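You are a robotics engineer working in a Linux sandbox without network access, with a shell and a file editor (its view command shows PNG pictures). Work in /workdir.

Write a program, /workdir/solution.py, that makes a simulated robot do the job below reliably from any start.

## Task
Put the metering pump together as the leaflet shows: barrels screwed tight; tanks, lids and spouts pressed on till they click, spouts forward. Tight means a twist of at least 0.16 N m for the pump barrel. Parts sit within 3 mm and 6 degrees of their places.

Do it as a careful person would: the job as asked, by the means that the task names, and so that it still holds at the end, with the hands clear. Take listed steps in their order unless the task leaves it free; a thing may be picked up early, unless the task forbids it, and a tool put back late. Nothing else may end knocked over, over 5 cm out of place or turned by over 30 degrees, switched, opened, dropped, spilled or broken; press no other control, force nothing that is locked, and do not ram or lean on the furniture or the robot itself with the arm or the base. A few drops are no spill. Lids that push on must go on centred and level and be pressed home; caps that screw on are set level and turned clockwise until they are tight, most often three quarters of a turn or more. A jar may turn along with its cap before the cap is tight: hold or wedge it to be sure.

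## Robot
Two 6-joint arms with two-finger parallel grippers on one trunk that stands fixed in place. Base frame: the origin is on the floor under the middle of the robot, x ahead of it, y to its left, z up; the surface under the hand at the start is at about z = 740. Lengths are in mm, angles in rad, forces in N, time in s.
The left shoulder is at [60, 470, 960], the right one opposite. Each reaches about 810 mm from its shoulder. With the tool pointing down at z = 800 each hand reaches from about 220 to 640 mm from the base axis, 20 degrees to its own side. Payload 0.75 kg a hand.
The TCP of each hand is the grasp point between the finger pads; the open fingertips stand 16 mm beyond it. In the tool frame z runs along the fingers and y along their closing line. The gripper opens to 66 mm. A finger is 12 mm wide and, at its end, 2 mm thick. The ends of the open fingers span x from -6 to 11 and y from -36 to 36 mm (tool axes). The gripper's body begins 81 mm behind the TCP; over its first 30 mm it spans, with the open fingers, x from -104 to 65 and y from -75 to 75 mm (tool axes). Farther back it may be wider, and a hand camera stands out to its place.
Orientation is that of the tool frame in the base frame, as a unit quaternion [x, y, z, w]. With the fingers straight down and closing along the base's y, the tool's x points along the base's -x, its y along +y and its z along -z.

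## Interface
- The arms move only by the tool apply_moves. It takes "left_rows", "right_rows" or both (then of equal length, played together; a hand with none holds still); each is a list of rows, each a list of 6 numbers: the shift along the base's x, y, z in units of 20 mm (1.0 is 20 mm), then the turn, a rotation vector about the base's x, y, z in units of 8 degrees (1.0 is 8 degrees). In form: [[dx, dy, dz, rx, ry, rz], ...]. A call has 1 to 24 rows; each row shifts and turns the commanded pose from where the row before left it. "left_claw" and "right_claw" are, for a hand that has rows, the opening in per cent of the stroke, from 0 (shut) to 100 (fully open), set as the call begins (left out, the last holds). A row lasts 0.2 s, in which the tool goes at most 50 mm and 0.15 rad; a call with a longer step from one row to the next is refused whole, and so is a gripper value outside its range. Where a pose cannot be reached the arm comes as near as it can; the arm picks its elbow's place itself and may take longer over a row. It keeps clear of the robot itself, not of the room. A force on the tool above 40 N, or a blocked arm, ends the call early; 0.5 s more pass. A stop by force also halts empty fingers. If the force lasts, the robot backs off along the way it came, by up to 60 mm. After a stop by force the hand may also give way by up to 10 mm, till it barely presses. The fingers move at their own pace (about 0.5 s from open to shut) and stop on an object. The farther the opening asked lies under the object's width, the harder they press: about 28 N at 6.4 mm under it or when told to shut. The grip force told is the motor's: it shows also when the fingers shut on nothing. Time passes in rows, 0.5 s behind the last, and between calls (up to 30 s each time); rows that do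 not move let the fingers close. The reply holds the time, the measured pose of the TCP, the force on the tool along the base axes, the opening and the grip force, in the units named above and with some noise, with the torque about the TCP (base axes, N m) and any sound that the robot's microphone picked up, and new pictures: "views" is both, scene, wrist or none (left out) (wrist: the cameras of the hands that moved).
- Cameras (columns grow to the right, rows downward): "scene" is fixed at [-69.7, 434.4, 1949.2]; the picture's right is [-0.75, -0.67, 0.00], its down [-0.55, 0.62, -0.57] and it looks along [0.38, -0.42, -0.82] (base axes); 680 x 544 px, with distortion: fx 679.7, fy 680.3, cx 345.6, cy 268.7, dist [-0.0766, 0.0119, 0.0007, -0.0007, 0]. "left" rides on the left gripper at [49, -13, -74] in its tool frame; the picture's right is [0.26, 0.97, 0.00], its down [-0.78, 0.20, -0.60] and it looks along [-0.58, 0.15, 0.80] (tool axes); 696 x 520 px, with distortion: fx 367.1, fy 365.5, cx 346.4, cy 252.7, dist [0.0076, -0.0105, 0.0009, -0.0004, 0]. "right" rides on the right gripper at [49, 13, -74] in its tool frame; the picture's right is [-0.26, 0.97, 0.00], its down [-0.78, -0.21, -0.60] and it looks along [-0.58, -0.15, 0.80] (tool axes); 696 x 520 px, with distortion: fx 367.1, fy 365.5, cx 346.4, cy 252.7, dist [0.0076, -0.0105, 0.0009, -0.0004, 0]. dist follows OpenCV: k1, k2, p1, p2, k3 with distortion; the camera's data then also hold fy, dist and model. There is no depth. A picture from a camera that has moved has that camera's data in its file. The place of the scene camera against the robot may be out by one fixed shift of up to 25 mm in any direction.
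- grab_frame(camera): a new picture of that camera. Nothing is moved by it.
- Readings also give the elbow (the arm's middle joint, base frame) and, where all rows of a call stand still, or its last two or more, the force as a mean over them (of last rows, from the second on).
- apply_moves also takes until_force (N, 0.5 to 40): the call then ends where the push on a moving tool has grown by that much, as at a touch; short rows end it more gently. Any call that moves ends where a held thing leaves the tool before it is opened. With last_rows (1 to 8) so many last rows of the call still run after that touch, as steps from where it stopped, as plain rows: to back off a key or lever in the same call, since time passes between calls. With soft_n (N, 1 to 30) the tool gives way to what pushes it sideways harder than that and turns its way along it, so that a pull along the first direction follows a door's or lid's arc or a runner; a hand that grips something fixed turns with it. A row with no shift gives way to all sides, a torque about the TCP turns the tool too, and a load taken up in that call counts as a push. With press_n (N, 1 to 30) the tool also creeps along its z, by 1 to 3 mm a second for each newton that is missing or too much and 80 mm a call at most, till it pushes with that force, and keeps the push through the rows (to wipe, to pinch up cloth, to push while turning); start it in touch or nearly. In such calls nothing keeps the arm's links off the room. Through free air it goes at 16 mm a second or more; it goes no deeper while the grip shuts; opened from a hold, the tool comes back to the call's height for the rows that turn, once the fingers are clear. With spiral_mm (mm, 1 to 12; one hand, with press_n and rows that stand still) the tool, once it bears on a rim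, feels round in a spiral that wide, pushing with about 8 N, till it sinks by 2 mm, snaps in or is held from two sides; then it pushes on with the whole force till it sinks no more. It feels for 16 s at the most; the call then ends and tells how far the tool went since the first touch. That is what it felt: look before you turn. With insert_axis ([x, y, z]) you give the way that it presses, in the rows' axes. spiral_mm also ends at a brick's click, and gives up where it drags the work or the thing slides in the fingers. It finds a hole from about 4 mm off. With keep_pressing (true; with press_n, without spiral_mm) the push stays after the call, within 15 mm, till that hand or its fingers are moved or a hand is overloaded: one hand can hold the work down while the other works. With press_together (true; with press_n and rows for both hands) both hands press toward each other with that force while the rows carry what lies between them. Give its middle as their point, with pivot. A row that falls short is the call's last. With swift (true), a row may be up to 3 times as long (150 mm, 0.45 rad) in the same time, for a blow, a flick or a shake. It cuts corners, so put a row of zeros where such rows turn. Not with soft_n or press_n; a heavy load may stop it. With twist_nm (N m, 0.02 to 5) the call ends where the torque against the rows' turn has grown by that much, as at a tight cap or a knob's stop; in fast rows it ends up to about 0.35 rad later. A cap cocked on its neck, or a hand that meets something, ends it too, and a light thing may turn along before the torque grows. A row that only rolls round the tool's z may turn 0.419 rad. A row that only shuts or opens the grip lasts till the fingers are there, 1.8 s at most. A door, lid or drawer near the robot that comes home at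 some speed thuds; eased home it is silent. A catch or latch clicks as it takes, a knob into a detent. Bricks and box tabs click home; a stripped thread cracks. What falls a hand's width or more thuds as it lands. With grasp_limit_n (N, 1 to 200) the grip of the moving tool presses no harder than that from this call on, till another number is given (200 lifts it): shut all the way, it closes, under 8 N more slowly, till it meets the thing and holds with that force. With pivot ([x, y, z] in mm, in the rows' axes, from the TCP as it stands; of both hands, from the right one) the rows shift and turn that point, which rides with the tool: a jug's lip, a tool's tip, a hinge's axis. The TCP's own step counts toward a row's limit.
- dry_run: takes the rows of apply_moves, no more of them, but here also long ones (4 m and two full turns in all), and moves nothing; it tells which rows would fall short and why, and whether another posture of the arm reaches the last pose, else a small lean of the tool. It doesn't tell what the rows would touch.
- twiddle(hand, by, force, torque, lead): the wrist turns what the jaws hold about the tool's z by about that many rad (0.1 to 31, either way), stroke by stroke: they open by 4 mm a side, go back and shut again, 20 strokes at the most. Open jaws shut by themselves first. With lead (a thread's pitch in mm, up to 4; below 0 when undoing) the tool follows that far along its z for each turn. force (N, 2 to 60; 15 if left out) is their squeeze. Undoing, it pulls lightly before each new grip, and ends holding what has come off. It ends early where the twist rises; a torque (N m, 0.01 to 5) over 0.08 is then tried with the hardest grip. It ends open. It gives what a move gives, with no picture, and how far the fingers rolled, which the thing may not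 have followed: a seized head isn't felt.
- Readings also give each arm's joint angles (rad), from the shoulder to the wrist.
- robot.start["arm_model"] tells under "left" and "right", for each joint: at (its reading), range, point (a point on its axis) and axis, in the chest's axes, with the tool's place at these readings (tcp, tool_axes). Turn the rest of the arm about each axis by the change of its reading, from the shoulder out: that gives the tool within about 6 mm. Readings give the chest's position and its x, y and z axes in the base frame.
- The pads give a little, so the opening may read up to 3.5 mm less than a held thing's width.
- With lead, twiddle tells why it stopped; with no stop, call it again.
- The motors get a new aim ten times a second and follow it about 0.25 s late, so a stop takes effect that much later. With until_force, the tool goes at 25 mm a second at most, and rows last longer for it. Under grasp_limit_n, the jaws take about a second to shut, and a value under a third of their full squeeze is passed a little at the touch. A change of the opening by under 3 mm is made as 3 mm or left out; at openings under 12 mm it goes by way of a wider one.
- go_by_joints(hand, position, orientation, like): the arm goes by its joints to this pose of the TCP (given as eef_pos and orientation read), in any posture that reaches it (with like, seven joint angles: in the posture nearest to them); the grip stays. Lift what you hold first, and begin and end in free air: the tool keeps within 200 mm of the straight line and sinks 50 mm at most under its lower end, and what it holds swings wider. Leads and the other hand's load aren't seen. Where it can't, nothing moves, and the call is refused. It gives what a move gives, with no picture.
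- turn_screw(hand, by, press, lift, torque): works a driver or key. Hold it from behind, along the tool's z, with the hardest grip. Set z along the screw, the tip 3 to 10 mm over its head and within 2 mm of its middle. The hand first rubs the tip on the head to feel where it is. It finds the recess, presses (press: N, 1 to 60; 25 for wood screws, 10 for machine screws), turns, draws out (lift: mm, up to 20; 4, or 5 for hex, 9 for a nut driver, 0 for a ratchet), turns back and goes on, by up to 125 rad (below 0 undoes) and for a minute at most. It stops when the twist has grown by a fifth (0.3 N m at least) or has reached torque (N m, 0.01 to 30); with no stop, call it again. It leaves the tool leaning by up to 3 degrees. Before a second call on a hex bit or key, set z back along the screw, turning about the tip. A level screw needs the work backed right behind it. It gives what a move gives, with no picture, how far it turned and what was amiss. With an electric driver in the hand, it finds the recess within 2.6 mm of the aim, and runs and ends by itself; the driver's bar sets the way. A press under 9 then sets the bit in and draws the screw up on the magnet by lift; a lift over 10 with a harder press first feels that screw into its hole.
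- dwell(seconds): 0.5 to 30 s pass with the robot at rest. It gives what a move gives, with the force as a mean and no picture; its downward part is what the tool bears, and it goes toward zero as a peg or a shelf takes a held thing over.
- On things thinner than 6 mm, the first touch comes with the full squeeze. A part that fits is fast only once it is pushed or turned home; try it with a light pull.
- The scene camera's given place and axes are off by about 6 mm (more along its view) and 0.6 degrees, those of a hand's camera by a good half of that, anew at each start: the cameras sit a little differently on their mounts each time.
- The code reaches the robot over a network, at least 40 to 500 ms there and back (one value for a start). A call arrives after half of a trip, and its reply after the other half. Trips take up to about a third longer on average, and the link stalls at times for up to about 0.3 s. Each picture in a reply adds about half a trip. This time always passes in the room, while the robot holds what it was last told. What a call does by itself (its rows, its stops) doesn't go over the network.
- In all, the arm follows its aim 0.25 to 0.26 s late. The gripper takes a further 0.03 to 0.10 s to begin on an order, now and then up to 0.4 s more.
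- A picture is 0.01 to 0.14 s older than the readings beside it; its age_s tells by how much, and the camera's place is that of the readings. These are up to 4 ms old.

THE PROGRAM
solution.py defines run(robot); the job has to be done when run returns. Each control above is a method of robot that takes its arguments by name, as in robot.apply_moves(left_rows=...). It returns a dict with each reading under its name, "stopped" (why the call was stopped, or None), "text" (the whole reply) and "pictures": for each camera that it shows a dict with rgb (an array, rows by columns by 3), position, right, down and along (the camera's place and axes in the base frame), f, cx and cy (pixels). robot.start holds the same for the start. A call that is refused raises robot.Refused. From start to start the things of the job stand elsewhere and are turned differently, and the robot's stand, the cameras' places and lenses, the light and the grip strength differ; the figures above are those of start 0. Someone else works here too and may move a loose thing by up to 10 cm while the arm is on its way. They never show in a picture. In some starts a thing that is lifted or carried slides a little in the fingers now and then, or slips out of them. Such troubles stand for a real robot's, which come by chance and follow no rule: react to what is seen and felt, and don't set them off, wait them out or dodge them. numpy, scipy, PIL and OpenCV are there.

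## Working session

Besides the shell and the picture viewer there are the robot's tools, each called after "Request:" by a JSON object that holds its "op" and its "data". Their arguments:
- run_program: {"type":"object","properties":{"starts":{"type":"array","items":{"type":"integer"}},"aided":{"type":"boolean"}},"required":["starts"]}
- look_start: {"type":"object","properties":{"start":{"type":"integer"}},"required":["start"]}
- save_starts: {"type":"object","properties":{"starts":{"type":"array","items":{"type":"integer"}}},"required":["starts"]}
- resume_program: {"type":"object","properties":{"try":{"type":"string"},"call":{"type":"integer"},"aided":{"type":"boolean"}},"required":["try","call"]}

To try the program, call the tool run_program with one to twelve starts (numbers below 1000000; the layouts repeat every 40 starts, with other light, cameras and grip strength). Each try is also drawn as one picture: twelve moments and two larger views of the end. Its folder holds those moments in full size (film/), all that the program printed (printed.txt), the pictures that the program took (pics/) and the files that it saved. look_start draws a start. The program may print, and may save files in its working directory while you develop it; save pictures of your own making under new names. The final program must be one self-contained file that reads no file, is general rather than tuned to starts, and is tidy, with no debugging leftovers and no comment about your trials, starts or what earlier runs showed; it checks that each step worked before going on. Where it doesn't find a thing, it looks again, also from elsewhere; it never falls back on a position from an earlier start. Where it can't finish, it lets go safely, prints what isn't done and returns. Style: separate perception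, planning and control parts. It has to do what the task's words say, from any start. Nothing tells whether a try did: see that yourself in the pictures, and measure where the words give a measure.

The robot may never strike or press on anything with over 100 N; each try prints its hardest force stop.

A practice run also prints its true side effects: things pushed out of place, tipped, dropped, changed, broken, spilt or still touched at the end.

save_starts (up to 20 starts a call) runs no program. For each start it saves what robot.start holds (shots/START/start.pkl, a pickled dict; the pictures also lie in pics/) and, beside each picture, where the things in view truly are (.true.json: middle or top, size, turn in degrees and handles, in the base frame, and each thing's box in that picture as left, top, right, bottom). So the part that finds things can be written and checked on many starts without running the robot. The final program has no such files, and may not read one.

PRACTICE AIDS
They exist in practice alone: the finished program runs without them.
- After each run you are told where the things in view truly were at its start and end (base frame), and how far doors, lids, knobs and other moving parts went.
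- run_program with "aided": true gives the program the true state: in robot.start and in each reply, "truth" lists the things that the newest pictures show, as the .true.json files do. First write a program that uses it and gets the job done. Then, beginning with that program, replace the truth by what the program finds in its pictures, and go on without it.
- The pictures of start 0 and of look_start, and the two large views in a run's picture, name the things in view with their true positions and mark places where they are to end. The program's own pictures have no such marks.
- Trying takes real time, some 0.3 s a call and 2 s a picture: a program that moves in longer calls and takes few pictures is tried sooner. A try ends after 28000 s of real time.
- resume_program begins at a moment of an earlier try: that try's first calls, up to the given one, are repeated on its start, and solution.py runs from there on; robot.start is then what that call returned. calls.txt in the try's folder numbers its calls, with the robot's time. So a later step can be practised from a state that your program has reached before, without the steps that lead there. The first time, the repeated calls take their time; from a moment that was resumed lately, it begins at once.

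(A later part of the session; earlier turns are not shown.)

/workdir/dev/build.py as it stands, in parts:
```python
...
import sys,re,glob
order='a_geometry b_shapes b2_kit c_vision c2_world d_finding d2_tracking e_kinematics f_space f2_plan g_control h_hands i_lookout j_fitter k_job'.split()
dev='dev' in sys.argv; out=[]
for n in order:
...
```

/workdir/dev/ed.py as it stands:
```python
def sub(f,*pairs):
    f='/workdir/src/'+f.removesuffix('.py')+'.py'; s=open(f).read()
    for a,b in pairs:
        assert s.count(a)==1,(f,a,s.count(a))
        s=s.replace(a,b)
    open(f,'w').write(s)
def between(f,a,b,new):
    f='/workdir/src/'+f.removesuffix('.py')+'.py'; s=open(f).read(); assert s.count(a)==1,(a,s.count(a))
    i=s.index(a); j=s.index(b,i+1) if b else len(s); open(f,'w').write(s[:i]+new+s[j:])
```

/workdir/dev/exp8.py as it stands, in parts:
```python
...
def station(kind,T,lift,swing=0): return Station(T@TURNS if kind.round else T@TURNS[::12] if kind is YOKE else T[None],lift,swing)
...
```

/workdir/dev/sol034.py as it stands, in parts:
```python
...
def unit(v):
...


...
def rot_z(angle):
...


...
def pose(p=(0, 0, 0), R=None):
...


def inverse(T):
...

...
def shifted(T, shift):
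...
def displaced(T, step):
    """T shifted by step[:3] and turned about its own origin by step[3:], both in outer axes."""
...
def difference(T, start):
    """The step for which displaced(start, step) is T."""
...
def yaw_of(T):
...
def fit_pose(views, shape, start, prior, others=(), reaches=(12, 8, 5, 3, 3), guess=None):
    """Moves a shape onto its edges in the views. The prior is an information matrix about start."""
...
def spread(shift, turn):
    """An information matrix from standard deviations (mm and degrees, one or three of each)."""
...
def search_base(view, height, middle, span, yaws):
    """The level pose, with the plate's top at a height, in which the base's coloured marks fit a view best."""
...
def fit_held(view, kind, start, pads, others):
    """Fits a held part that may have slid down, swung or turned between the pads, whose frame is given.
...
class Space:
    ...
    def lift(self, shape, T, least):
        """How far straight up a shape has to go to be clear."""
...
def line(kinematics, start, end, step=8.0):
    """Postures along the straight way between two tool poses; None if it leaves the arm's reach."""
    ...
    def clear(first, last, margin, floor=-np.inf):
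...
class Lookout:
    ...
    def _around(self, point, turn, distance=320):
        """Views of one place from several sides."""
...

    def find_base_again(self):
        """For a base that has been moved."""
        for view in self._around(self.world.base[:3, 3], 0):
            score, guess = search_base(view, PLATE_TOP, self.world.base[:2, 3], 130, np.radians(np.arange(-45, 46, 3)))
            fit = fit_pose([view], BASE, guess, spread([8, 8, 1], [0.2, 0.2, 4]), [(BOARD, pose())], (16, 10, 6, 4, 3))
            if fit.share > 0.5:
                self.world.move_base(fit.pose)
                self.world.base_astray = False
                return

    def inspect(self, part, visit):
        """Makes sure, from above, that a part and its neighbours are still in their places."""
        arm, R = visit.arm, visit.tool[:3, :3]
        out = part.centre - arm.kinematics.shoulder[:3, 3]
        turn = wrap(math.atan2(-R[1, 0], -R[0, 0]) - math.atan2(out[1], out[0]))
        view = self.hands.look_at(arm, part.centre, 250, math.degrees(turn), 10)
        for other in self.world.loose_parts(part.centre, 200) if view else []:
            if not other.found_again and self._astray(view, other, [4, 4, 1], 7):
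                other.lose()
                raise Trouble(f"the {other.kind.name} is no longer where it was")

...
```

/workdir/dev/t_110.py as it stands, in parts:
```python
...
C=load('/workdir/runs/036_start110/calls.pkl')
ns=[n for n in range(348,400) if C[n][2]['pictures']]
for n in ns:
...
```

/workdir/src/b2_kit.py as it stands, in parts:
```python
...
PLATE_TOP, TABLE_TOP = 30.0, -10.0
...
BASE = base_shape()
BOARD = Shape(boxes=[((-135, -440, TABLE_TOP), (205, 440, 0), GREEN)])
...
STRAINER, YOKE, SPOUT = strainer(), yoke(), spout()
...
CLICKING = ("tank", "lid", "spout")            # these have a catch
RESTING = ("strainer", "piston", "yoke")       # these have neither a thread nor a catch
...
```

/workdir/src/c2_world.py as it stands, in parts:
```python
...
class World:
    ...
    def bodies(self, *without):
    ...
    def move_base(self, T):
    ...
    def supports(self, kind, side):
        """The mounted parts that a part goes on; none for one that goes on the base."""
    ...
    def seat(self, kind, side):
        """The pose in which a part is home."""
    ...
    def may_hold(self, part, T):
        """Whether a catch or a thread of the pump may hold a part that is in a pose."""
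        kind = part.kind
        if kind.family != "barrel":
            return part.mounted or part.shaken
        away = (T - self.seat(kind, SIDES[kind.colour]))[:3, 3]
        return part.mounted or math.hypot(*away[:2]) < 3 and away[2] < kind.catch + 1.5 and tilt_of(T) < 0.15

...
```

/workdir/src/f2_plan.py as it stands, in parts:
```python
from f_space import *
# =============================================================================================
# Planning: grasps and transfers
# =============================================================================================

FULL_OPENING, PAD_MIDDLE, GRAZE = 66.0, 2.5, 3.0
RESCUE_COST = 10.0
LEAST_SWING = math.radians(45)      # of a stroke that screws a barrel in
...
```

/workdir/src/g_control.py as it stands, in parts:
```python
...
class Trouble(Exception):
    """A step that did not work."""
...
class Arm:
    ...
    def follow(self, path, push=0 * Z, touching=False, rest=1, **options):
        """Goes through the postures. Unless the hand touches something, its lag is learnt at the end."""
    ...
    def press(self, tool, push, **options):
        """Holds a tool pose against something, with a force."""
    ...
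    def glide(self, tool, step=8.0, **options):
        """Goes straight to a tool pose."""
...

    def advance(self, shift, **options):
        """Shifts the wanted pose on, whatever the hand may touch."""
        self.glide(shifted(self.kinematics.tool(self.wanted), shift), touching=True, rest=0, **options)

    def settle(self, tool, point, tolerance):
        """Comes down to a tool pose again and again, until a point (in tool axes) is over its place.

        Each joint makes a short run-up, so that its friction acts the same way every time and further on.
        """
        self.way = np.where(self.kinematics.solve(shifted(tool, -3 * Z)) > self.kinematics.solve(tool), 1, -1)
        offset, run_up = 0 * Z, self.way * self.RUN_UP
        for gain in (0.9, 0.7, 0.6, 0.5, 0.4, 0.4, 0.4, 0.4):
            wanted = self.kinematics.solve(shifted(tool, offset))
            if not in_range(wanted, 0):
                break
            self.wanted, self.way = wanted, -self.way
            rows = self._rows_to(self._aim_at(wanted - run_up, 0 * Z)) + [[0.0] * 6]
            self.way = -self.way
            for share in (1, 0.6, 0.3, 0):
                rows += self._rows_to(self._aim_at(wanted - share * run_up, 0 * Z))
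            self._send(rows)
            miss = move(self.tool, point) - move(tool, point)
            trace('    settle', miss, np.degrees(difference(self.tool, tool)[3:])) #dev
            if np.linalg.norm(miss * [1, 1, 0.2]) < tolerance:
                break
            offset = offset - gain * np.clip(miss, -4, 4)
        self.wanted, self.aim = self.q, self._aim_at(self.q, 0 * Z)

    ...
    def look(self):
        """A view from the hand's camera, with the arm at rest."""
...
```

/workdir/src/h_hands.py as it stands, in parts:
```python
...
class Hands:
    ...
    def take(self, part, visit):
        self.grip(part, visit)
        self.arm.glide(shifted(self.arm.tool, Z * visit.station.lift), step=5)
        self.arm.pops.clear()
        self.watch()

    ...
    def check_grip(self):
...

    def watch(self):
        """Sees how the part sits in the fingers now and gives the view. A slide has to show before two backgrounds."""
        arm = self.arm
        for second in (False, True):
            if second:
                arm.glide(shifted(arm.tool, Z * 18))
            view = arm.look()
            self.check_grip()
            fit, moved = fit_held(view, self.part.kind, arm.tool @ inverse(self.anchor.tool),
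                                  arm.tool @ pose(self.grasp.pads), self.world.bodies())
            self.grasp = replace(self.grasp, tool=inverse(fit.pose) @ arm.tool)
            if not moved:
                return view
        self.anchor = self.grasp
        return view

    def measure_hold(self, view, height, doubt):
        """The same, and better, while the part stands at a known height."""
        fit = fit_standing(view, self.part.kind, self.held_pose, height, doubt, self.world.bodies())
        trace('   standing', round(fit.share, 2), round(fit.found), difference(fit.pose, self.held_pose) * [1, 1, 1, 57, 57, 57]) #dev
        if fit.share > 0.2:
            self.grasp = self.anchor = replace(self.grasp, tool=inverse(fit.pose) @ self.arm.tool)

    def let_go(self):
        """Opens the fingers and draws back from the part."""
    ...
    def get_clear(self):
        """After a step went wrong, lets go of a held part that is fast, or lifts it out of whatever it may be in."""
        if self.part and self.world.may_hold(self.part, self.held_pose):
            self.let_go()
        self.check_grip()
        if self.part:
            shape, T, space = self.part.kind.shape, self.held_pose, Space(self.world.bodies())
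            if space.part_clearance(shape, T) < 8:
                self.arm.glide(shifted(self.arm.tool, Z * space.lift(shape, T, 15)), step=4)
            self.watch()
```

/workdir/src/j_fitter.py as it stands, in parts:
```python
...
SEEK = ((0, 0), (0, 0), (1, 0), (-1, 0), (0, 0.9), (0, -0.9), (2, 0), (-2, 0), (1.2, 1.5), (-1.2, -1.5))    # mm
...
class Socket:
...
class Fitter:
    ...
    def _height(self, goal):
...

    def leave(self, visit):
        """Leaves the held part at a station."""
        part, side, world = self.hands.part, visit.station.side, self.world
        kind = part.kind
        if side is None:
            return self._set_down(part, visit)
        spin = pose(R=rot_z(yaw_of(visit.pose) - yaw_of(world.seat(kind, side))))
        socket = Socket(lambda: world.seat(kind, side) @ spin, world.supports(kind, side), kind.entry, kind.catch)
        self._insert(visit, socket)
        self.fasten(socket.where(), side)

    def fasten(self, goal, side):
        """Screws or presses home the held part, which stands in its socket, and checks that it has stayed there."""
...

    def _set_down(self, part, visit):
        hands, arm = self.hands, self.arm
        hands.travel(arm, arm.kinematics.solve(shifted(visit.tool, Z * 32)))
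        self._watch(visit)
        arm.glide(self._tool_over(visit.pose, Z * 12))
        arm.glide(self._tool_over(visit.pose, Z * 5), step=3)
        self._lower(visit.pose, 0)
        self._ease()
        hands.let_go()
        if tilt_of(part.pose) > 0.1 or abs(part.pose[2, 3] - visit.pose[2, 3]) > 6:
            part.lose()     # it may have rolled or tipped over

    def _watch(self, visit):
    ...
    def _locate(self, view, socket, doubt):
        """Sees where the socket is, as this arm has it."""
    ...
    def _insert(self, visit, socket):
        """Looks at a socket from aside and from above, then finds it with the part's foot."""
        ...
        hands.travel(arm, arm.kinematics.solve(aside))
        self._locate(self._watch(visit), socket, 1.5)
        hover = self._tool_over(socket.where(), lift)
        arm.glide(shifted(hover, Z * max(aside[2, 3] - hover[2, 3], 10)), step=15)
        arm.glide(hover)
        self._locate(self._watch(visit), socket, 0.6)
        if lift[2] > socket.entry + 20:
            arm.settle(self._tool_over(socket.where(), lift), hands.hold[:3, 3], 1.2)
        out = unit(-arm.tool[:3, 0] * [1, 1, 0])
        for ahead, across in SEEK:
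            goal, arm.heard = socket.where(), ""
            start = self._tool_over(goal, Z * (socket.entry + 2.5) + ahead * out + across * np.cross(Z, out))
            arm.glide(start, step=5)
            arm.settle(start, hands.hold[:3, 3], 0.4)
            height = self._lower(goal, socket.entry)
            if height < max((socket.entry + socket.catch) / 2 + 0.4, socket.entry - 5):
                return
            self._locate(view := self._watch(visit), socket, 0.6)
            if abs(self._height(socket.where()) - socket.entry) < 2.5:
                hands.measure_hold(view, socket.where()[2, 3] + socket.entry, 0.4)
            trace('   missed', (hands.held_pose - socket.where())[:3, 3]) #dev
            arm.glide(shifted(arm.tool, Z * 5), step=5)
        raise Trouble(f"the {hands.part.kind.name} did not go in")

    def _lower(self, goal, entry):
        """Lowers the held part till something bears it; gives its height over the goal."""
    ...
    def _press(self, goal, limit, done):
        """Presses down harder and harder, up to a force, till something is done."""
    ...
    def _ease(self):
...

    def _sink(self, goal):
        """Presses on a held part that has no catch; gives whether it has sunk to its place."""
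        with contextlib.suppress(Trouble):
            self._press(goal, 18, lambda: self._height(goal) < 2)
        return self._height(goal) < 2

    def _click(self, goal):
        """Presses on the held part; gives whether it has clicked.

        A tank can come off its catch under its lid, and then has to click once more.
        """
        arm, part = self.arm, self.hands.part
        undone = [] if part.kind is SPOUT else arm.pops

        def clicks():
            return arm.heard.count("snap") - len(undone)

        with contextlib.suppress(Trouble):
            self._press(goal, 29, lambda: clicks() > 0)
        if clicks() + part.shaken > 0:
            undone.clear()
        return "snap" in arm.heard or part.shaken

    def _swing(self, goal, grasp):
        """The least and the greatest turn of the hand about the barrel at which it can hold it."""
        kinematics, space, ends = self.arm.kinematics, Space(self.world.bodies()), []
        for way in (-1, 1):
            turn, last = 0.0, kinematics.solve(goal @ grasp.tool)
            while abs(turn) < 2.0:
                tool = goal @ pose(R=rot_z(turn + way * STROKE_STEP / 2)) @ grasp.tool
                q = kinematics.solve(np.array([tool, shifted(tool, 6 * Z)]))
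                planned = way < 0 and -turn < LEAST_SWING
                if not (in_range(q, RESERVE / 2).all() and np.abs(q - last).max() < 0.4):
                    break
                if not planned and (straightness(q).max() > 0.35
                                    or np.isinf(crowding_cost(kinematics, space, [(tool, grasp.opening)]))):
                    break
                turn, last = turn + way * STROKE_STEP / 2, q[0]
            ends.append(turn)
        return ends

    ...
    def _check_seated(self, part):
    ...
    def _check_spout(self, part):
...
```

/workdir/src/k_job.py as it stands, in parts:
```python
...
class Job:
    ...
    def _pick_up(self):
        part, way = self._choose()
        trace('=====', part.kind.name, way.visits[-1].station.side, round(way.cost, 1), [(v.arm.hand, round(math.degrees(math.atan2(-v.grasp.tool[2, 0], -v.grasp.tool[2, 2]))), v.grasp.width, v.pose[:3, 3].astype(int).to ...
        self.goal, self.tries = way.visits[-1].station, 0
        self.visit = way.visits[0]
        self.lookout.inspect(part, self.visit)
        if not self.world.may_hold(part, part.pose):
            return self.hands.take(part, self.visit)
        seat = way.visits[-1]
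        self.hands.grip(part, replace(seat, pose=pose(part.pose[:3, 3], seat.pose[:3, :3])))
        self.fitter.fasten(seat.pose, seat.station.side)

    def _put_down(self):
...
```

```bash
cd /workdir; for s in 116 128 137; do echo == $s; grep -n -B22 -A3 "TROUBLE.*did not go home" runs/036_start$s/log.txt | grep -v settle | cut -c1-160 | head -60; done
```

```text
== 116
578-[789]     lower 44.2 [-0.71 -0.11 44.32] [0.8 2.5 4.2] 
579-[790]     lower 42.2 [-1.07 -0.37 40.31] [3.9 4.5 4.3] 
580-[791]     lower 40.2 [-0.78 -0.02 37.78] [3.6 5.5 4. ] 
581-[792]     lower 35.2 [-0.91  0.12 34.87] [0.6 2.2 3.6] 
582-[793]     lower 30.2 [-1.33  0.13 29.92] [0.2 2.3 4.1] 
583-[794]     lower 25.2 [-1.39 -0.09 25.09] [0.8 2.6 4.4] 
584-[795]     lower 20.2 [-1.28  0.16 19.9 ] [0.9 2.3 4.5] 
585-[796]     lower 15.2 [-1.42  0.14 14.89] [0.2 2.5 4.2] 
586-[797]     lower 10.2 [-1.72 -0.11  9.99] [0.4 2.1 4. ] 
587-[798]     lower 5.2 [-1.33  0.1   5.13] [-0.4  1.8  4.7] 
588-[799]     lower 3.2 [-1.05  0.35  4.63] [ 3.7  3.8 10.5] 
589-[800]     lower 1.2 [-0.67  0.93  4.33] [ 4.2  6.6 13.6] 
590-[801]     press 4 [-0.81  0.91  4.24] [-7.27 -4.4   9.73] 
591-[802]     press 8 [-0.71  1.08  4.15] [-2.66  0.38 13.77] 
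592-[803]     press 12 [-0.76  1.01  3.97] [-7.63 -5.08 15.05] 
593-[804]     press 16 [-0.67  1.13  3.84] [-7.7  -5.21 17.14] 
594-[805]     press 20 [-0.65  1.14  3.66] [-5.91 -3.45 20.14] 
595-[806]     wiggle [-0.81  0.98  3.77] [-12.39  -8.26  18.23] 
596-[807]     wiggle [-0.73  1.19  3.76] [-8.69 -5.87 18.67] 
597-[808]     wiggle [-0.68  1.26  3.19] [ 5.44  7.35 21.62] 
598-[809]     wiggle [-0.73  0.91  3.15] [ 4.48  6.91 21.7 ] 
599-[810]     wiggle [-0.73  0.81  3.15] [-1.54  1.41 20.  ] 
600:[810] TROUBLE the red piston did not go home
601-      t=1596 real=2481 cpu=172
602-[812]       TRUTH piston [-14, -45, 140] foot 94.0 tilt 2 yaw 88
603-[812]    held 0.44 65 [ 0.06 -1.58  0.3  -0.74  0.21  0.03] | moved 0.44 64 [ 0.04 -1.58  0.33 -0.73  0.21  0.02]
--
622-[827]     lower 44.1 [-1.01 -1.23 45.58] [-5.7 -2.3  2.1] 
623-[828]     lower 42.1 [-0.59 -0.97 43.93] [-2.3 -0.4  2.8] 
624-[829]     lower 40.1 [-0.43 -0.77 42.34] [0.9 2.4 3.8] 
625-[830]     lower 35.1 [-0.63 -0.83 39.36] [0.6 2.1 3.5] 
626-[831]     lower 30.1 [-0.73 -1.04 32.63] [1.5 2.6 3.4] 
627-[832]     lower 25.1 [-0.71 -0.76 29.86] [-0.3  0.7  9. ] 
628-[833]     press 4 [-1.19 -0.69 22.36] [3.06 4.52 4.33] 
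629-[834]     press 8 [-2.43 -2.33 18.39] [1.96 2.98 3.24] 
630-[835]     press 12 [-4.55 -4.78 12.49] [-7.35 -6.23  0.08] 
631-[836]     press 16 [-4.49 -5.22 10.64] [-3.13 -1.52  2.15] 
632-[837]     press 20 [-5.16 -5.68  8.26] [-6.94 -5.27  2.92] 
633-[838]     press 24 [-5.24 -5.72  5.91] [2.05 3.39 6.52] 
634-[839]     press 28 [-5.7  -5.73  4.45] [-1.37  0.22  8.27] 
635-[840]     press 32 [-5.65 -5.76  4.27] [-0.33  1.19 12.1 ] 
636-[841]     press 36 [-5.59 -5.79  4.03] [-4.15 -2.45 13.85] 
637-[842]     press 40 [-5.66 -5.95  3.97] [-6.53 -3.63 15.47] 
638-[843]     press 44 [-5.28 -5.93  3.78] [-2.41  0.66 19.27] 
639-[844]     wiggle [-5.27 -6.2   4.02] [-7.63 -5.41 13.96] 
640-[845]     wiggle [-5.21 -6.04  4.07] [ 4.78  5.42 17.94] 
641-[846]     wiggle [-5.49 -5.95  3.97] [ 9.19 10.1  18.07] 
642-[847]     wiggle [-5.57 -6.06  3.98] [ 9.35 12.04 17.81] 
643-[848]     wiggle [-5.73 -6.19  4.01] [-4.18 -1.09 13.27] 
644:[848] TROUBLE the red piston did not go home
645-      t=1653 real=2576 cpu=176
646-[850]       TRUTH piston [-16, -46, 143] foot 97.0 tilt 2 yaw 117
647-[850]    held 0.34 46 [-0.1  -2.    1.7  -1.84  0.09  0.05] | moved 0.33 45 [-0.18 -1.78  1.02 -2.06  0.48  0.05]
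--
684-[882]     lower 44.2 [-0.3  -0.36 45.54] [1.1 1.8 3.6] 
685-[883]     lower 42.2 [-0.43 -0.41 42.7 ] [2.  2.7 3.1] 
686-[884]     lower 40.2 [-0.83 -0.74 39.88] [-6.5 -6.2  1. ] 
687-[885]     lower 35.2 [-0.69 -0.36 37.39] [-0.2  0.9  3.8] 
688-[886]     lower 30.2 [-0.94 -0.27 32.3 ] [1.5 0.5 4.8] 
689-[887]     lower 25.2 [-0.59 -0.26 29.56] [ 4.7  4.6 14.8] 
== 128
826-[1093]     lower 46.3 [-1.5  -2.28 47.27] [-6.9 -5.8  1.1] 
827-[1094]     lower 44.3 [-1.42 -2.3  47.09] [-3.8 -2.9  3.8] 
828-[1095]     lower 42.3 [-0.44 -1.61 47.17] [2.  1.4 3.5] 
829-[1096]     lower 40.3 [ 0.65 -1.02 46.02] [5.8 4.4 5.1] 
830-[1097]     lower 35.3 [ 0.82 -0.59 42.15] [2.6 2.7 4. ] 
831-[1098]     press 4 [-0.47 -1.17 36.41] [2.58 2.28 4.07] 
832-[1099]     press 8 [-2.63 -2.77 28.19] [-6.19 -4.67  1.41] 
833-[1100]     press 12 [-2.71 -2.53 27.19] [5.08 5.04 8.13] 
834-[1101]     press 16 [-2.88 -2.72 26.5 ] [-10.65  -8.1    4.91] 
835-[1102]     press 20 [-2.82 -2.46 25.52] [-4.08 -2.7   8.53] 
836-[1103]     press 24 [-3.21 -2.58 21.11] [-4.88 -3.92  9.15] 
837-[1104]     press 28 [-3.41 -2.59 18.9 ] [-1.22 -1.42 10.29] 
838-[1105]     press 32 [-3.42 -2.59 18.62] [-4.7  -4.33 12.99] 
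839-[1106]     press 36 [-3.91 -2.61 17.44] [-3.84 -2.67 15.2 ] 
840-[1107]     press 40 [-5.04 -3.66 11.54] [-2.85 -2.   14.67] 
841-[1108]     press 44 [-5.1  -3.68 11.11] [ 1.57  1.77 17.78] 
842-[1109]     wiggle [-5.54 -4.04  8.06] [-6.94 -4.92 10.96] 
843-[1110]     wiggle [-5.52 -3.93  7.88] [-3.41 -3.3  11.57] 
844-[1111]     wiggle [-5.41 -3.86  7.65] [21.64 16.95 16.57] 
845-[1112]     wiggle [-5.46 -3.94  7.52] [13.51 10.94 13.73] 
846-[1113]     wiggle [-5.63 -4.19  7.24] [-3.33 -2.68  9.44] 
847:[1113] TROUBLE the red piston did not go home
848-      t=1770 real=2734 cpu=138
849-[1115]       TRUTH piston [-19, -43, 154] foot 108.0 tilt 2 yaw 60
850-[1115]    held 0.32 57 [-1.06  1.6   0.44  1.16  0.76 -0.05] | moved 0.64 113 [ 5.26  3.17  2.46  2.37 -3.8  -0.08]
== 137
263-[416]    held 0.69 25 [-0.22 -0.03 -1.64 -0.18  0.4   0.  ] | moved 0.72 26 [-0.17 -0.02 -1.9  -0.26  0.53 -0.01]
264-[416]    base 0.76 158 [-0.02  0.14 -0.08  0.02 -0.01 -0.07]
269-[422]     lower 12.2 [-0.59 -0.32 11.77] [2.2 2.3 4.3] 
270-[423]     lower 10.2 [-0.51 -0.56  9.06] [1.8 1.3 3.2] 
271-[424]     lower 8.2 [-0.31 -0.56  7.28] [0.8 0.9 3.7] 
272-[425]     lower 6.2 [ 0.01 -0.26  4.88] [0.9 1.3 3.9] 
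273-[426]     lower 4.2 [-0.12 -0.33  3.6 ] [2.8 2.9 3.9] 
274-[427]     lower 2.2 [-0.24 -0.63  2.89] [-1.1  0.   6.7] 
275-[428]     lower 0.2 [ 0.19 -0.42  2.7 ] [ 2.3  1.9 11.8] 
276-[429]     press 4 [0.43 0.11 2.79] [-4.48 -2.56 12.17] 
277-[430]     press 8 [0.43 0.1  2.7 ] [-3.68 -1.89 14.5 ] 
278-[431]     press 12 [0.58 0.14 2.65] [-7.14 -4.61 17.03] 
279-[432]     press 16 [0.52 0.11 2.68] [-6.55 -4.13 19.17] 
280-[433]     wiggle [0.59 0.06 2.7 ] [-8.27 -4.58 18.09] 
281-[434]     wiggle [0.62 0.22 2.65] [-5.85 -4.46 17.46] 
282-[435]     wiggle [0.52 0.22 2.55] [ 5.16  3.51 19.78] 
283-[436]     wiggle [0.55 0.14 2.49] [ 4.84  5.13 19.73] 
284-[437]     wiggle [0.53 0.13 2.49] [ 0.72  1.98 18.96] 
285:[437] TROUBLE the strainer did not go home
286-      t=945 real=1697 cpu=109
287-[439]       TRUTH strainer [52, -46, 64] foot 47.0 tilt 1 yaw 176
288-[439]    held 0.75 30 [-0.65 -0.38 -3.07 -0.66  1.1  -0.  ] | moved 0.77 30 [-0.23 -0.29 -4.48 -0.94  1.52 -0.01]
```

```bash
cd /workdir; sed -n 672,780p runs/036_start110/log.txt | grep -v settle | cut -c1-200; cat dev/t_pops.py; grep -n "poptest" -A14 dev/harness.py | head -50
```

```text
[914]     lower 0.5 [0.18 0.16 2.13] [5.3 6.1 2.3] 
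[915]     lower -1.5 [ 0.15 -0.03  0.62] [2.6 3.8 2.6] 
[916]     lower -3.5 [ 0.75  0.47 -0.31] [10.4 10.5 10.3] 
[917] TEST shove 2 [2.02 2.31 4.61] [-0.11 -0.04  0.31] 
[918] TEST shove 4 [4.29 3.45 4.35] [-0.19 -0.02  0.4 ] 
[919] TEST shove 6 [ 0.6  -0.95  3.51] [-0.27  0.11  0.42] 
[920] TEST shove 8 [7.13 5.45 5.46] [-0.37  0.18  0.41] 
[921] TEST shove 10 [10.42  7.68  6.9 ] [-0.38  0.29  0.2 ] 
[922] TEST shove 12 [-4.1  -9.15  1.42] [-0.57  0.38  0.35] 
[923] TEST shove 14 [ 3.67 -1.95  2.89] [-0.64  0.51  0.45] 
[924] TEST shove 16 [9.76 4.19 5.47] [-0.85  0.55  0.34] 
[925] TEST shove 18 [13.37  6.9   7.67] [-0.87  0.73  0.16] 
[926] TEST shove 20 [ 4.91 -3.32  4.38] [-0.97  0.74  0.22] 
[929]     press 4 [ 0.75  0.14 -0.2 ] [2.38 2.73 6.49] 
[930]     press 8 [ 0.84  0.16 -0.23] [-8.59 -8.67  5.29] 
[931]     press 12 [ 0.84 -0.1  -0.4 ] [-9.76 -9.59  6.69] 
[932]     press 16 [ 0.57 -0.12 -1.19] [-5.21 -5.54 11.37] snap
[935] ===== blue lid 1 0.9 [('left', 20, 57.6, [115, 373, 0]), ('left', 20, 57.6, [34, 29, 118])]
      t=1797 real=2704 cpu=159
[939]       TRUTH tank lid [15, -58, 128] foot 118.0 tilt 0 yaw -146
[939]    refit blue lid 0.9 0.91 75 True [ 0.06  0.26 -0.09  0.04 -0.16  0.  ]
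[939]    refit yoke 0.96 1.0 34 False [ 0.67  0.59 -0.1  -0.24  0.06  0.05]
[939]    refit spout 0.61 0.67 79 True [-0.07  0.19 -0.2  -0.03 -0.09 -0.15]
[939]    refit spout 0.0 0.0 0 False [0. 0. 0. 0. 0. 0.]
[941]    refit blue lid 0.96 0.97 88 True [-0.52  1.01 -0.1  -0.3   0.52 -0.  ]
[944]    reached [ 0.29 -0.21  0.63 -0.03  0.15  0.12]
[946]    shut 56.2 57.6 33.1 [ 2.21  0.88  1.   -0.07 -0.22 -0.08]
[947]    standing 0.98 72 [ 1.41  0.13 -0.04  0.02  0.05 -0.  ]
[949]       TRUTH tank lid [120, 376, 37] foot 27.0 tilt 1 yaw -5
[949]    held 0.94 69 [ 0.14  0.05 -0.26 -0.03 -0.04 -0.  ] | moved 0.96 69 [ 0.21  0.07 -0.32 -0.01 -0.13 -0.  ]
[949]   -->  1 [ 34.09  29.51 118.69] 0.5
[949]    aside [ 0.  0. 31.]
[951]       TRUTH tank lid [32, 30, 159] foot 149.0 tilt 1 yaw -32
[951]    held 0.93 68 [ 0.28 -0.08 -0.41 -0.02 -0.18 -0.  ] | moved 0.96 69 [ 0.35 -0.09 -0.47 -0.05 -0.26 -0.  ]
[951]    base 0.95 42 [ 0.62  0.26  0.1  -0.05  0.02  0.18]
[951]    refit resin tank 0.52 0.67 90 True [-0.07  0.06  0.05 -0.01 -0.06  0.  ]
[954]       TRUTH tank lid [35, 31, 144] foot 134.0 tilt 1 yaw -32
[954]    held 0.94 69 [ 0.22 -0.06 -0.37  0.03 -0.15 -0.  ] | moved 0.96 69 [ 0.31 -0.08 -0.45 -0.04 -0.27 -0.  ]
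[954]    base 0.97 44 [-0.18 -0.12 -0.05 -0.01  0.   -0.03]
[954]    refit resin tank 0.43 0.55 89 True [ 0.   -0.    0.04  0.02 -0.01  0.  ]
[963]     lower 6.9 [-0.97  0.64  5.84] [ 3.3 -1.6  3.1] 
[964]     lower 4.9 [-0.74  0.51  5.57] [ 1.4 -2.4  2.5] 
[965]     lower 2.9 [-0.32  0.31  2.6 ] [ 1.6 -1.8  4. ] 
[966]     lower 0.9 [-0.16  0.47  0.54] [ 0.6 -0.9  4.1] 
[967]     lower -1.1 [0.47 0.17 0.44] [ 2.4 -1.4  6.5] 
[968]     lower -3.1 [ 0.7  -0.01  0.16] [ 2.  -1.7 10.7] 
[969]     press 4 [ 0.54  0.19 -0.85] [-1.84  0.99 13.24] snap
[971] TEST shove 2 [-3.09  0.67  5.44] [ 0.1  -0.02 -0.12] snap
[972] TEST shove 4 [ 5.12 -6.71  9.99] [ 0.11  0.04 -0.19] snap
[973] TEST shove 6 [ 2.32 -5.7   8.41] [ 0.12  0.02 -0.18] snap
[974] TEST shove 8 [  6.49 -10.05   9.26] [ 0.1   0.13 -0.14] snap
[975] TEST shove 10 [ 3.35 -8.59  7.02] [ 0.15  0.19 -0.17] snap
[976] TEST shove 12 [ 1.29 -8.21  4.82] [ 0.14  0.18 -0.08] snap
[977] TEST shove 14 [  4.01 -11.9    5.94] [ 0.15  0.23 -0.09] snap
[978] TEST shove 16 [  4.26 -12.88   6.68] [ 0.18  0.13 -0.09] snap
[979] TEST shove 18 [  7.75 -16.76   8.36] [ 0.07  0.26 -0.13] snap
[980] TEST shove 20 [  7.07 -17.39   7.56] [ 0.2   0.24 -0.14] snap
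[985] ===== red lid -1 0.4 [('right', 30, 45.6, [15, -58, 119]), ('right', 30, 45.6, [15, -58, 119])]
      t=1872 real=2804 cpu=163
[991]       TRUTH tank lid [34, 30, 128] foot 118.0 tilt 0 yaw -32
[991]    refit blue lid 0.98 1.0 57 True [ 0.08 -0.48 -0.54 -0.49  0.43  0.  ]
[991]    refit red lid 0.98 1.0 61 True [-0.21 -0.21 -0.16  0.01  0.07 -0.  ]
[991]    refit blue piston 0.0 0.0 0 False [0. 0. 0. 0. 0. 0.]
[994]    refit red lid 0.99 1.0 87 True [-0.41 -0.42 -1.14 -0.47  0.49 -0.01]
[997]    reached [-0.06 -0.72 -0.68 -0.13  0.1  -0.02]
[999]    shut 44.0 45.6 32.6 [ 0.21 -0.02 -0.67  0.11  0.14 -0.01]
[1000]    standing 0.93 69 [ 0.3   0.26 -0.45 -0.22  0.06  0.  ]
[1001]     press 4 [ 0.04 -0.2  -1.68] [-10.65 -10.7    5.11] 
[1002]     press 8 [ 0.09 -0.24 -1.69] [-9.51 -9.17  8.47] 
[1003]     press 12 [ 0.27 -0.26 -1.78] [-15.13 -14.87  10.65] 
[1004]     press 16 [ 0.22 -0.31 -1.93] [-8.11 -7.64 14.81] 
[1005]     press 20 [ 0.34 -0.35 -1.92] [-5.3  -5.31 18.65] 
[1006]     press 24 [ 0.58 -0.2  -2.11] [-1.53 -1.51 24.91] 
[1007]     press 28 [ 0.61 -0.29 -2.13] [-12.26 -12.35  21.2 ] 
[1008]     press 32 [ 0.7  -0.32 -2.13] [-7.93 -8.   24.96] 
[1009]     press 36 [ 0.95  0.1  -2.4 ] [-4.28 -3.76 29.95] 
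[1010]     wiggle [ 0.89  0.16 -2.28] [-13.3  -12.01  25.13] 
[1011]     wiggle [ 0.87  0.23 -2.38] [-10.78 -11.04  27.43] 
[1012]     wiggle [ 1.24  0.49 -2.89] [ 0.15 -0.38 31.24] 
[1013]     wiggle [ 1.32  0.48 -2.79] [-1.06  0.71 30.69] 
[1014]     wiggle [ 1.23  0.49 -2.79] [-11.19 -11.22  26.11] 
[1017] ===== blue lid 1 0.9 [('left', 20, 57.6, [34, 29, 119]), ('left', 20, 57.6, [34, 29, 119])]
      t=1921 real=2870 cpu=165
[1022]    refit blue lid 0.97 0.99 75 True [ 0.23  0.68 -0.22  0.05  0.15  0.  ]
[1024]    refit blue lid 0.98 0.99 88 True [ 0.17  0.94 -1.02  0.21  0.92  0.  ]
[1027]    reached [ 0.02  0.4   0.59 -0.09  0.18 -0.16]
[1029]    shut 56.2 57.6 32.8 [ 0.13  0.19 -0.23 -0.2   0.22  0.15]
[1030]    standing 0.94 71 [ 0.45 -0.11  0.04  0.06 -0.27 -0.  ]
[1031]     press 4 [ 0.8   0.98 -0.91] [-1.71 -0.27  9.99] 
[1032]     press 8 [ 0.88  1.04 -1.  ] [ 1.82 -2.6  12.65] 
[1033]     press 12 [ 0.98  1.18 -0.9 ] [-0.07 -1.   15.56] 
[1034]     press 16 [ 1.16  1.13 -0.83] [-12.39   8.59  14.91] 
[1035]     press 20 [ 1.25  1.23 -0.83] [-7.07  5.02 20.02] 
[1036]     press 24 [ 1.1   0.92 -0.99] [-13.76  10.2   19.45] 
[1037]     press 28 [ 1.12  1.   -1.08] [-6.47  4.2  25.91] 
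[1038]     press 32 [ 1.18  1.1  -1.1 ] [-3.4   2.31 30.96] 
[1039]     wiggle [ 1.06  1.05 -1.08] [-9.66  6.26 24.23] 
[1040]     wiggle [ 1.14  1.03 -1.27] [ 5.98 -6.53 29.76] 
[1041]     wiggle [ 1.11  1.16 -1.23] [ 4.92 -4.82 28.93] 
[1042]     wiggle [ 1.17  0.91 -1.15] [-15.6   12.31  21.8 ] 
[1043]     wiggle [ 1.17  1.01 -1.25] [-4.99  3.43 26.2 ] 
[1046] ===== red piston -1 0.5 [('right', 20, 12, [-65, -259, 0]), ('right', 20, 12, [-52, -43, 40])]
import sys,glob,re,pickle; sys.path.insert(0,'/workdir/dev')
from rec import *
for d in sorted(sum((glob.glob('/workdir/runs/'+a+'*') for a in sys.argv[1:]),[])):
    try: B=np.array(pickle.load(open(d+'/B.pkl','rb'))); C=load(d+'/calls.pkl'); L=open(d+'/log.txt').read().split('\n')
    except Exception: continue
    legs=[(int(m[1]),m[2]) for l in L if (m:=re.match(r'\[(\d+)\] ===== (.*?) \[',l))]
    ev=[]; fin={}
    for n,(name,kw,r) in enumerate(C):
        h=str(r.get('heard') or '')
        if 'pop' in h or ev and n-ev[-1][0]<12 and 'snap' in h: ev.append((n,h,[x for k,x in legs if k<n][-1:] ,'claw' if any('claw' in k for k in kw) else ''))
        if r.get('pictures'):
            for t in r.get('truth') or []:
                if t['name'] in('resin tank','hardener tank'): fin[t['name'][0]]=t['centre'][2]
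    if ev or 829 in fin.values(): print(d.split('/')[-1],B[:2],ev,fin,flush=True)
58:if os.path.exists('/workdir/dev/poptest.txt'):
59-    _click,_fasten,_done=Fitter._click,Fitter.fasten,[]
60:    def _chosen(f): return any(np.abs(np.array(f.arm.robot.start['left_eef_pos'])-p).max()<2 for p in eval(open('/workdir/dev/poptest.txt').read()))
61-    def _shove(f):
62-        arm=f.arm; here=arm.tool; way=unit(here[:3,1]*[1,1,0]); n=len(arm.pops)
63-        for k in range(2,22,2):
64-            arm.press(shifted(here,way*k),Z*2); trace('TEST shove',k,arm.force,(arm.tool-here)[:3,3],arm.heard)
65-            if len(arm.pops)>n: break
66-        arm.press(shifted(here,-way*2),0*Z); arm.press(here,0*Z)
67-    def _click2(self,goal):
68-        p=self.hands.part
69-        if not _chosen(self) or p.kind in _done: return _click(self,goal)
70-        first=not any(k.family==p.kind.family for k in _done); _done.append(p.kind)
71-        if p.kind.family=='lid' and first: _shove(self)
72-        ok=_click(self,goal)
73-        if p.kind.family in('lid','tank') and not first: self._ease(); _shove(self)
74-        return ok
```

```bash
cd /workdir; timeout 500 python dev/t_pops.py 036
```

```text
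036_start110 [485.  50.] [(981, 'pop', ['blue lid 1 0.9'], ''), (984, 'snap', ['blue lid 1 0.9'], 'claw')] {'r': 827.0, 'h': 828.0}
036_start116 [485. -50.] [(638, 'pop', ['blue lid 1 1.9'], ''), (644, 'snap', ['blue lid 1 1.9'], ''), (647, 'snap', ['blue lid 1 1.9'], ''), (1144, 'pop', ['blue lid 1 1.2'], 'claw'), (1150, 'snap', ['blue lid 1 1.2'], ''), (1162, 'pop', ['blue lid 1 1.2'], ''), (1163, 'snap', ['blue lid 1 1.2'], 'claw')] {'r': 828.0, 'h': 828.0}
036_start121 [ 435. -100.] [(914, 'pop', ['blue lid 1 0.9'], 'claw'), (921, 'snap', ['blue lid 1 0.9'], ''), (1059, 'pop', ['spout -1 3.1'], '')] {'r': 827.0, 'h': 828.0}
036_start128 [585. -50.] [(965, 'pop', ['blue lid 1 4.2'], ''), (971, 'snap', ['blue lid 1 4.2'], ''), (972, 'snap', ['blue lid 1 4.2'], '')] {'r': 828.0, 'h': 828.0}
036_start137 [ 385. -150.] [(588, 'pop', ['blue lid 1 2.2'], ''), (589, 'snap', ['blue lid 1 2.2'], 'claw')] {'r': 827.0, 'h': 828.0}
```

```bash
cd /workdir; sed -i 's/range(348,400)/range(345,400)/' dev/t_110.py; timeout 550 python dev/t_110.py
```

```text
346 0.46 [-26.93  -3.04   0.  ] -12 [(0.74, 392), (0.91, 316), (0.91, 316)] [-25.63  -3.02  -0.24]
347 0.46 [-26.93  -3.04   0.  ] -12 [(0.74, 394), (0.92, 318), (0.92, 318)] [-25.85  -3.29  -0.01]
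349 0.2 [-74.93   2.96   0.  ] 33 [(0.04, 463), (0.04, 326), (0.05, 291)] [-73.19   4.55  -0.08]
351 0.21 [-101.93   47.96    0.  ] 33 [(0.09, 304), (0.11, 212), (0.11, 212)] [-102.04   46.97    0.03]
353 0.28 [-71.93  -0.04   0.  ] 45 [(0.16, 421), (0.25, 276), (0.25, 276)] [-71.38   1.01  -0.47]
355 0.24 [-71.93  -0.04   0.  ] 45 [(0.18, 454), (0.24, 339), (0.24, 339)] [-71.33   1.13  -0.44]
357 0.41 [-26.93  -3.04   0.  ] -12 [(0.75, 395), (0.9, 328), (0.9, 328)] [-25.88  -3.55  -0.28]
359 0.53 [-26.93  -3.04   0.  ] -12 [(0.78, 439), (0.93, 369), (0.93, 369)] [-25.74  -3.87  -0.3 ]
360 0.53 [-26.93  -3.04   0.  ] -12 [(0.79, 439), (0.93, 369), (0.93, 369)] [-25.76  -3.84  -0.34]
362 0.19 [-77.93   5.96   0.  ] 27 [(0.06, 465), (0.07, 344), (0.07, 306)] [-73.66  11.14  -0.08]
364 0.21 [-101.93   47.96    0.  ] 33 [(0.08, 302), (0.11, 214), (0.11, 214)] [-102.31   47.21    0.11]
366 0.27 [-65.93   2.96   0.  ] 36 [(0.17, 466), (0.25, 325), (0.25, 325)] [-65.05   3.15  -0.43]
368 0.24 [-71.93  -0.04   0.  ] 45 [(0.18, 451), (0.24, 336), (0.24, 336)] [-71.63   1.06  -0.52]
370 0.59 [-26.93  -3.04   0.  ] -12 [(0.63, 395), (0.89, 279), (0.89, 279)] [-25.87  -3.24  -0.19]
371 0.6 [-26.93  -3.04   0.  ] -12 [(0.62, 399), (0.87, 284), (0.87, 284)] [-26.01  -3.32  -0.28]
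373 0.2 [-71.93   2.96   0.  ] 33 [(0.04, 463), (0.05, 324), (0.04, 289)] [-71.68   6.34   0.  ]
375 0.22 [-101.93   44.96    0.  ] 36 [(0.08, 296), (0.11, 209), (0.11, 209)] [-102.11   46.35    0.08]
377 0.27 [-65.93   2.96   0.  ] 36 [(0.17, 468), (0.24, 325), (0.24, 325)] [-64.83   3.13  -0.31]
379 0.22 [-71.93  -0.04   0.  ] 45 [(0.18, 458), (0.23, 346), (0.23, 346)] [-71.68   0.8   -0.37]
381 0.0 [120.07  50.96   0.  ] -42 [(0.0, 0), (0.0, 0), (0.0, 0)] [120.07  50.96   0.  ]
393 0.8 [-26.93  -3.04   0.  ] -12 [(0.8, 537), (0.8, 537), (0.8, 537)] [-26.13  -3.69   0.17]
395 0.75 [-26.93  -3.04   0.  ] -12 [(0.83, 527), (0.83, 527), (0.83, 527)] [-26.12  -3.03  -0.23]
397 0.81 [-26.93  -3.04   0.  ] -12 [(0.92, 540), (0.92, 540), (0.92, 540)] [-26.55  -3.47   0.24]
399 0.79 [-26.93  -3.04   0.  ] -12 [(0.92, 554), (0.92, 554), (0.92, 554)] [-26.31  -3.92   0.42]
```

```bash
cd /workdir; rm -f dev/poptest.txt; cp -r src dev/src036; cat > /tmp/e1.py <<'EOF'
import sys; sys.path.insert(0,'/workdir/dev')
from ed import *
sub('g_control',
('''    def advance(self, shift, **options):''',
'''    def rise(self, height):
        """Lifts the TCP straight up. At the end of the arm's reach the hand leans over as far as it has to."""
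        tool = self.tool
        across = np.cross(Z, unit((tool - self.kinematics.shoulder)[:3, 3] * [1, 1, 0]))
        for lean in np.radians([0, 4, -4, 8, -8, 14, -14, 22, -22]):
            if (path := line(self.kinematics, tool, displaced(tool, np.r_[Z * height, across * lean]), 5)) is not None:
                return self.follow(path)
        raise Trouble(f"the {self.hand} arm can rise no farther")

    def advance(self, shift, **options):'''),
('''            offset = offset - gain * np.clip(miss, -4, 4)
''','''            offset = np.clip(offset - gain * np.clip(miss, -4, 4), [-4, -4, -7], [4, 4, 7])
'''))
sub('h_hands',
('''        self.arm.glide(shifted(self.arm.tool, Z * visit.station.lift), step=5)
''','''        self.arm.rise(visit.station.lift)
'''),
('''                self.arm.glide(shifted(self.arm.tool, Z * space.lift(shape, T, 15)), step=4)
''','''                self.arm.rise(space.lift(shape, T, 15))
'''))
between('h_hands','    def watch(self):','    def measure_hold','''    def watch(self):
        """Sees how the part sits in the fingers now and gives the view. A slide has to show before two backgrounds."""
        arm, slides = self.arm, []
        while True:
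            view = arm.look()
            self.check_grip()
            fit, moved = fit_held(view, self.part.kind, arm.tool @ inverse(self.anchor.tool),
                                  arm.tool @ pose(self.grasp.pads), self.world.bodies())
            self.grasp = replace(self.grasp, tool=inverse(fit.pose) @ arm.tool)
            if not moved:
                return view
            confirmed = any(np.linalg.norm(difference(self.hold, slide) / SAME_HOLD) < 1 for slide in slides)
            if confirmed or len(slides) == 2 or self.world.may_hold(self.part, fit.pose):
                self.anchor = self.grasp
                return view
            slides.append(self.hold)
            arm.rise(18 / len(slides))

''')
sub('h_hands',('''# =============================================================================================


class Hands:''','''# =============================================================================================

SAME_HOLD = np.repeat([5, 0.12], 3)     # mm and rad by which two views of one hold may differ


class Hands:'''))
sub('c2_world',('math.hypot(*away[:2]) < 3 and away[2] < kind.catch + 1.5 and','math.hypot(*away[:2]) < 20 and away[2] < kind.catch + 2.5 and'))
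between('i_lookout','    def find_base_again','    def inspect','''    def find_base_again(self):
        """For a base that has been moved. The view that missed it is tried first."""
        if not self._find_base([self.hands.arm.view]):
            self._find_base(self._around(self.world.base[:3, 3], 0))

    def _find_base(self, views):
        for view in views:
            _, guess = search_base(view, PLATE_TOP, self.world.base[:2, 3], 130, np.radians(np.arange(-45, 46, 3)))
            fit = fit_pose([view], BASE, guess, spread([8, 8, 1], [0.2, 0.2, 4]), [(BOARD, pose())], (16, 10, 6, 4, 3))
            if fit.share > 0.5:
                self.world.move_base(fit.pose)
                self.world.base_astray = False
                return True
        return False

''')
between('j_fitter','    def leave(self, visit):','    def _set_down','''    def leave(self, visit, inserted=False):
        """Leaves the held part at a station, in whose socket it may stand already."""
        part, side, world = self.hands.part, visit.station.side, self.world
        kind = part.kind
        if side is None:
            return self._set_down(part, visit)
        spin = pose(R=rot_z(yaw_of(visit.pose) - yaw_of(world.seat(kind, side))))
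        socket = Socket(lambda: world.seat(kind, side) @ spin, world.supports(kind, side), kind.entry, kind.catch)
        if not inserted:
            self._insert(visit, socket)
        elif kind.family == "barrel":
            self._locate(self.arm.view, socket, 1.5)
        self._fasten(socket.where(), side)

    def _fasten(self, goal, side):
        """Screws or presses home the held part, which stands in its socket, and checks that it has stayed there."""
        part, family = self.hands.part, self.hands.part.kind.family
        work = self._click if family in CLICKING else self._sink if family in RESTING else self._screw
        if not work(goal):
            raise Trouble(f"the {part.kind.name} did not go home")
        part.side, had_clicked, part.shaken = side, part.shaken, False
        if family != "barrel":
            self._ease()
        self.hands.let_go()
        part.pose = goal
        if part.kind is SPOUT:
            self._check_spout(part)
        elif family in RESTING:
            self._check_seated(part)
        elif family in CLICKING and self._clicks() + had_clicked > 0:
            self.arm.pops.clear()

''')
sub('j_fitter',
('''        out = unit(-arm.tool[:3, 0] * [1, 1, 0])
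        for ahead, across in SEEK:''','''        out = unit(-arm.tool[:3, 0] * [1, 1, 0])
        inside = max((socket.entry + socket.catch) / 2 + 0.4, socket.entry - 5)
        for ahead, across in SEEK:'''),
('''            height = self._lower(goal, socket.entry)
            if height < max((socket.entry + socket.catch) / 2 + 0.4, socket.entry - 5):
                return
            self._locate(view := self._watch(visit), socket, 0.6)
''','''            if self._lower(goal, socket.entry) < inside:
                return
            self._locate(view := self._watch(visit), socket, 0.6)
            if world.may_hold(hands.part, hands.held_pose):
                return
'''),
('''            arm.glide(shifted(arm.tool, Z * 5), step=5)
''','''            arm.rise(5)
'''))
between('j_fitter','    def _sink(self, goal):','    def _swing','''    def _sink(self, goal):
        """Presses on a held part that has no catch; gives whether it has sunk to its place.

        One that sticks on its way down is lowered on once it has come free.
        """
        arm, start = self.arm, self._height(goal)

        def freed():
            return 5 < self._height(goal) < start - 3

        for _ in range(6):
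            with contextlib.suppress(Trouble):
                self._press(goal, 18, lambda: self._height(goal) < 2 or freed())
            if not freed():
                break
            wanted = arm.kinematics.tool(arm.wanted)
            arm.press(shifted(wanted, Z * (arm.tool - wanted)[2, 3]), 0 * Z)
            start = self._lower(goal, self.hands.part.kind.entry)
        return self._height(goal) < 4.5

    def _clicks(self):
        """How often a catch was heard to take, less how often one was heard to let go."""
        return self.arm.heard.count("snap") - len(self.arm.pops)

    def _click(self, goal):
        """Presses on the held part; gives whether it has clicked.

        A tank can come off its catch under its lid, and then has to click once more.
        """
        arm, part = self.arm, self.hands.part
        with contextlib.suppress(Trouble):
            self._press(goal, 29, lambda: "snap" in arm.heard if part.kind is SPOUT else self._clicks() > 0)
        return "snap" in arm.heard or part.shaken

''')
sub('k_job',('''        self.fitter.fasten(seat.pose, seat.station.side)
''','''        self.fitter.leave(seat, inserted=True)
'''))
EOF
python /tmp/e1.py; python dev/build.py dev; sed -n 1,200p dev/harness.py
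```

```text
# ---------------- dev harness: records calls, logs traces and changes of the truth
import resource,sys,time,traceback,pickle,glob,os,gzip; sys.path.insert(0,'/workdir/dev')
from rec import Recorder
_run=run
def _shared(robot):
    d={k:v for k,v in globals().items() if isinstance(v,(Kind,Shape)) or isinstance(v,type) and v.__module__==Job.__module__}
    for kind in [k for s in LEAFLET_STEPS for k in s]+[RACK,PEG]: d['k:'+kind.name]=kind; d['s:'+kind.name]=kind.shape
    d['robot']=robot; return d
def _save(job,robot,path):
    ids={id(v):k for k,v in _shared(robot).items()}
    class P(pickle.Pickler):
        def persistent_id(s,o): return ids.get(id(o))
    with gzip.open(path,'wb',1) as f: P(f).dump(job)
def _load(robot,path):
    d=_shared(robot)
    class U(pickle.Unpickler):
        def persistent_load(s,k): return d[k]
    return U(gzip.open(path,'rb')).load()
def run(robot):
    robot=Recorder(robot); log=open('log.txt','w'); t0=time.time()
    def out(*a):
        if a[0]=='job': robot.job=a[1]; return
        if a[0]=='leg': _save(robot.job,robot,f'state_{robot.n-1}.pkl'); return
        print(f'[{robot.n-1}]',*a,file=log,flush=True)
        if a[0] in('=====','TROUBLE'): print(f'      t={robot.t:.0f} real={time.time()-t0:.0f} cpu={time.process_time():.0f}',file=log,flush=True)
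    TRACE.append(lambda *a: a[0] in('     try','   ranked') or out(*a)); robot.log=out
    try:
        if robot.start['t']>1:
            path=open('/workdir/dev/resume.txt').read().strip(); job=robot.job=_load(robot,path); robot.n=int(path.split('_')[-1][:-4])+1
            robot.B=np.array(pickle.load(open(os.path.dirname(path)+'/B.pkl','rb'))); pickle.dump(robot.B,open('B.pkl','wb'))
            Lookout.survey=lambda s: None
            if os.path.exists('/workdir/dev/exp.py'): exec(open('/workdir/dev/exp.py').read(),{**globals(),'job':job,'robot':robot,'out':out}); return
            try: job.assemble()
            except Trouble as trouble: print('Giving up',trouble)
            job.finish()
        else: _run(robot)
    except Exception: out(traceback.format_exc()); print('EXCEPTION')
    out(f'END t={robot.t:.0f} real={time.time()-t0:.0f} cpu={time.process_time():.0f} rss={resource.getrusage(resource.RUSAGE_SELF).ru_maxrss//1024}')
if os.path.exists('/workdir/dev/sabotage.txt'):
    _travel,_dropped,_P=Hands.travel,set(),eval(open('/workdir/dev/sabotage.txt').read())
    def _sab(self,arm,posture,opening=None):
        global _rng
        if '_rng' not in globals(): _rng=np.random.default_rng(int(abs(arm.robot.start['left_eef_pos'][0]*1000))+_P.get('seed',0))
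        p=self.part
        if p and p not in _dropped and tilt_of(self.held_pose)<0.2:
            _dropped.add(p)
            if _rng.random()<_P.get(p.kind.family,0):
                way=route(arm.kinematics,Space(self.world.bodies()),arm.q,posture,arm.opening,self.load)
                if way:
                    _w=np.vstack([sweep(*leg,step=10) for leg in zip([arm.q,*way],way)]); arm.follow(_w[:max(1,int(len(_w)*_rng.uniform(0.4,1.0)))][::-3][::-1]); trace('TEST DROP',p.kind.name,self.held_pose[:3,3]); o=arm.opening
                    arm.set_opening(min(o+9,66)); arm.set_opening(0); arm._send([[0.0]*6]*10); self.check_grip()
        return _travel(self,arm,posture,opening)
    Hands.travel=_sab
if os.path.exists('/workdir/dev/only.txt'):
    _open,_fam=World.open_steps,open('/workdir/dev/only.txt').read().split()
    World.open_steps=lambda s:[st for st in _open(s) if st[0][0].family in _fam]
    Lookout.check_pump=lambda s:None
if os.path.exists('/workdir/dev/poptest.txt'):
    _click,_fasten,_done=Fitter._click,Fitter.fasten,[]
    def _chosen(f): return any(np.abs(np.array(f.arm.robot.start['left_eef_pos'])-p).max()<2 for p in eval(open('/workdir/dev/poptest.txt').read()))
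    def _shove(f):
        arm=f.arm; here=arm.tool; way=unit(here[:3,1]*[1,1,0]); n=len(arm.pops)
        for k in range(2,22,2):
            arm.press(shifted(here,way*k),Z*2); trace('TEST shove',k,arm.force,(arm.tool-here)[:3,3],arm.heard)
            if len(arm.pops)>n: break
        arm.press(shifted(here,-way*2),0*Z); arm.press(here,0*Z)
    def _click2(self,goal):
        p=self.hands.part
        if not _chosen(self) or p.kind in _done: return _click(self,goal)
        first=not any(k.family==p.kind.family for k in _done); _done.append(p.kind)
        if p.kind.family=='lid' and first: _shove(self)
        ok=_click(self,goal)
        if p.kind.family in('lid','tank') and not first: self._ease(); _shove(self)
        return ok
    def _fasten2(self,goal,side):
        p=self.hands.part; _fasten(self,goal,side)
        if p.kind is YOKE and _chosen(self): trace('TEST fake pop'); self.arm.pops.append(shifted(goal,Z*30))
    Fitter._click,Fitter.fasten=_click2,_fasten2
```

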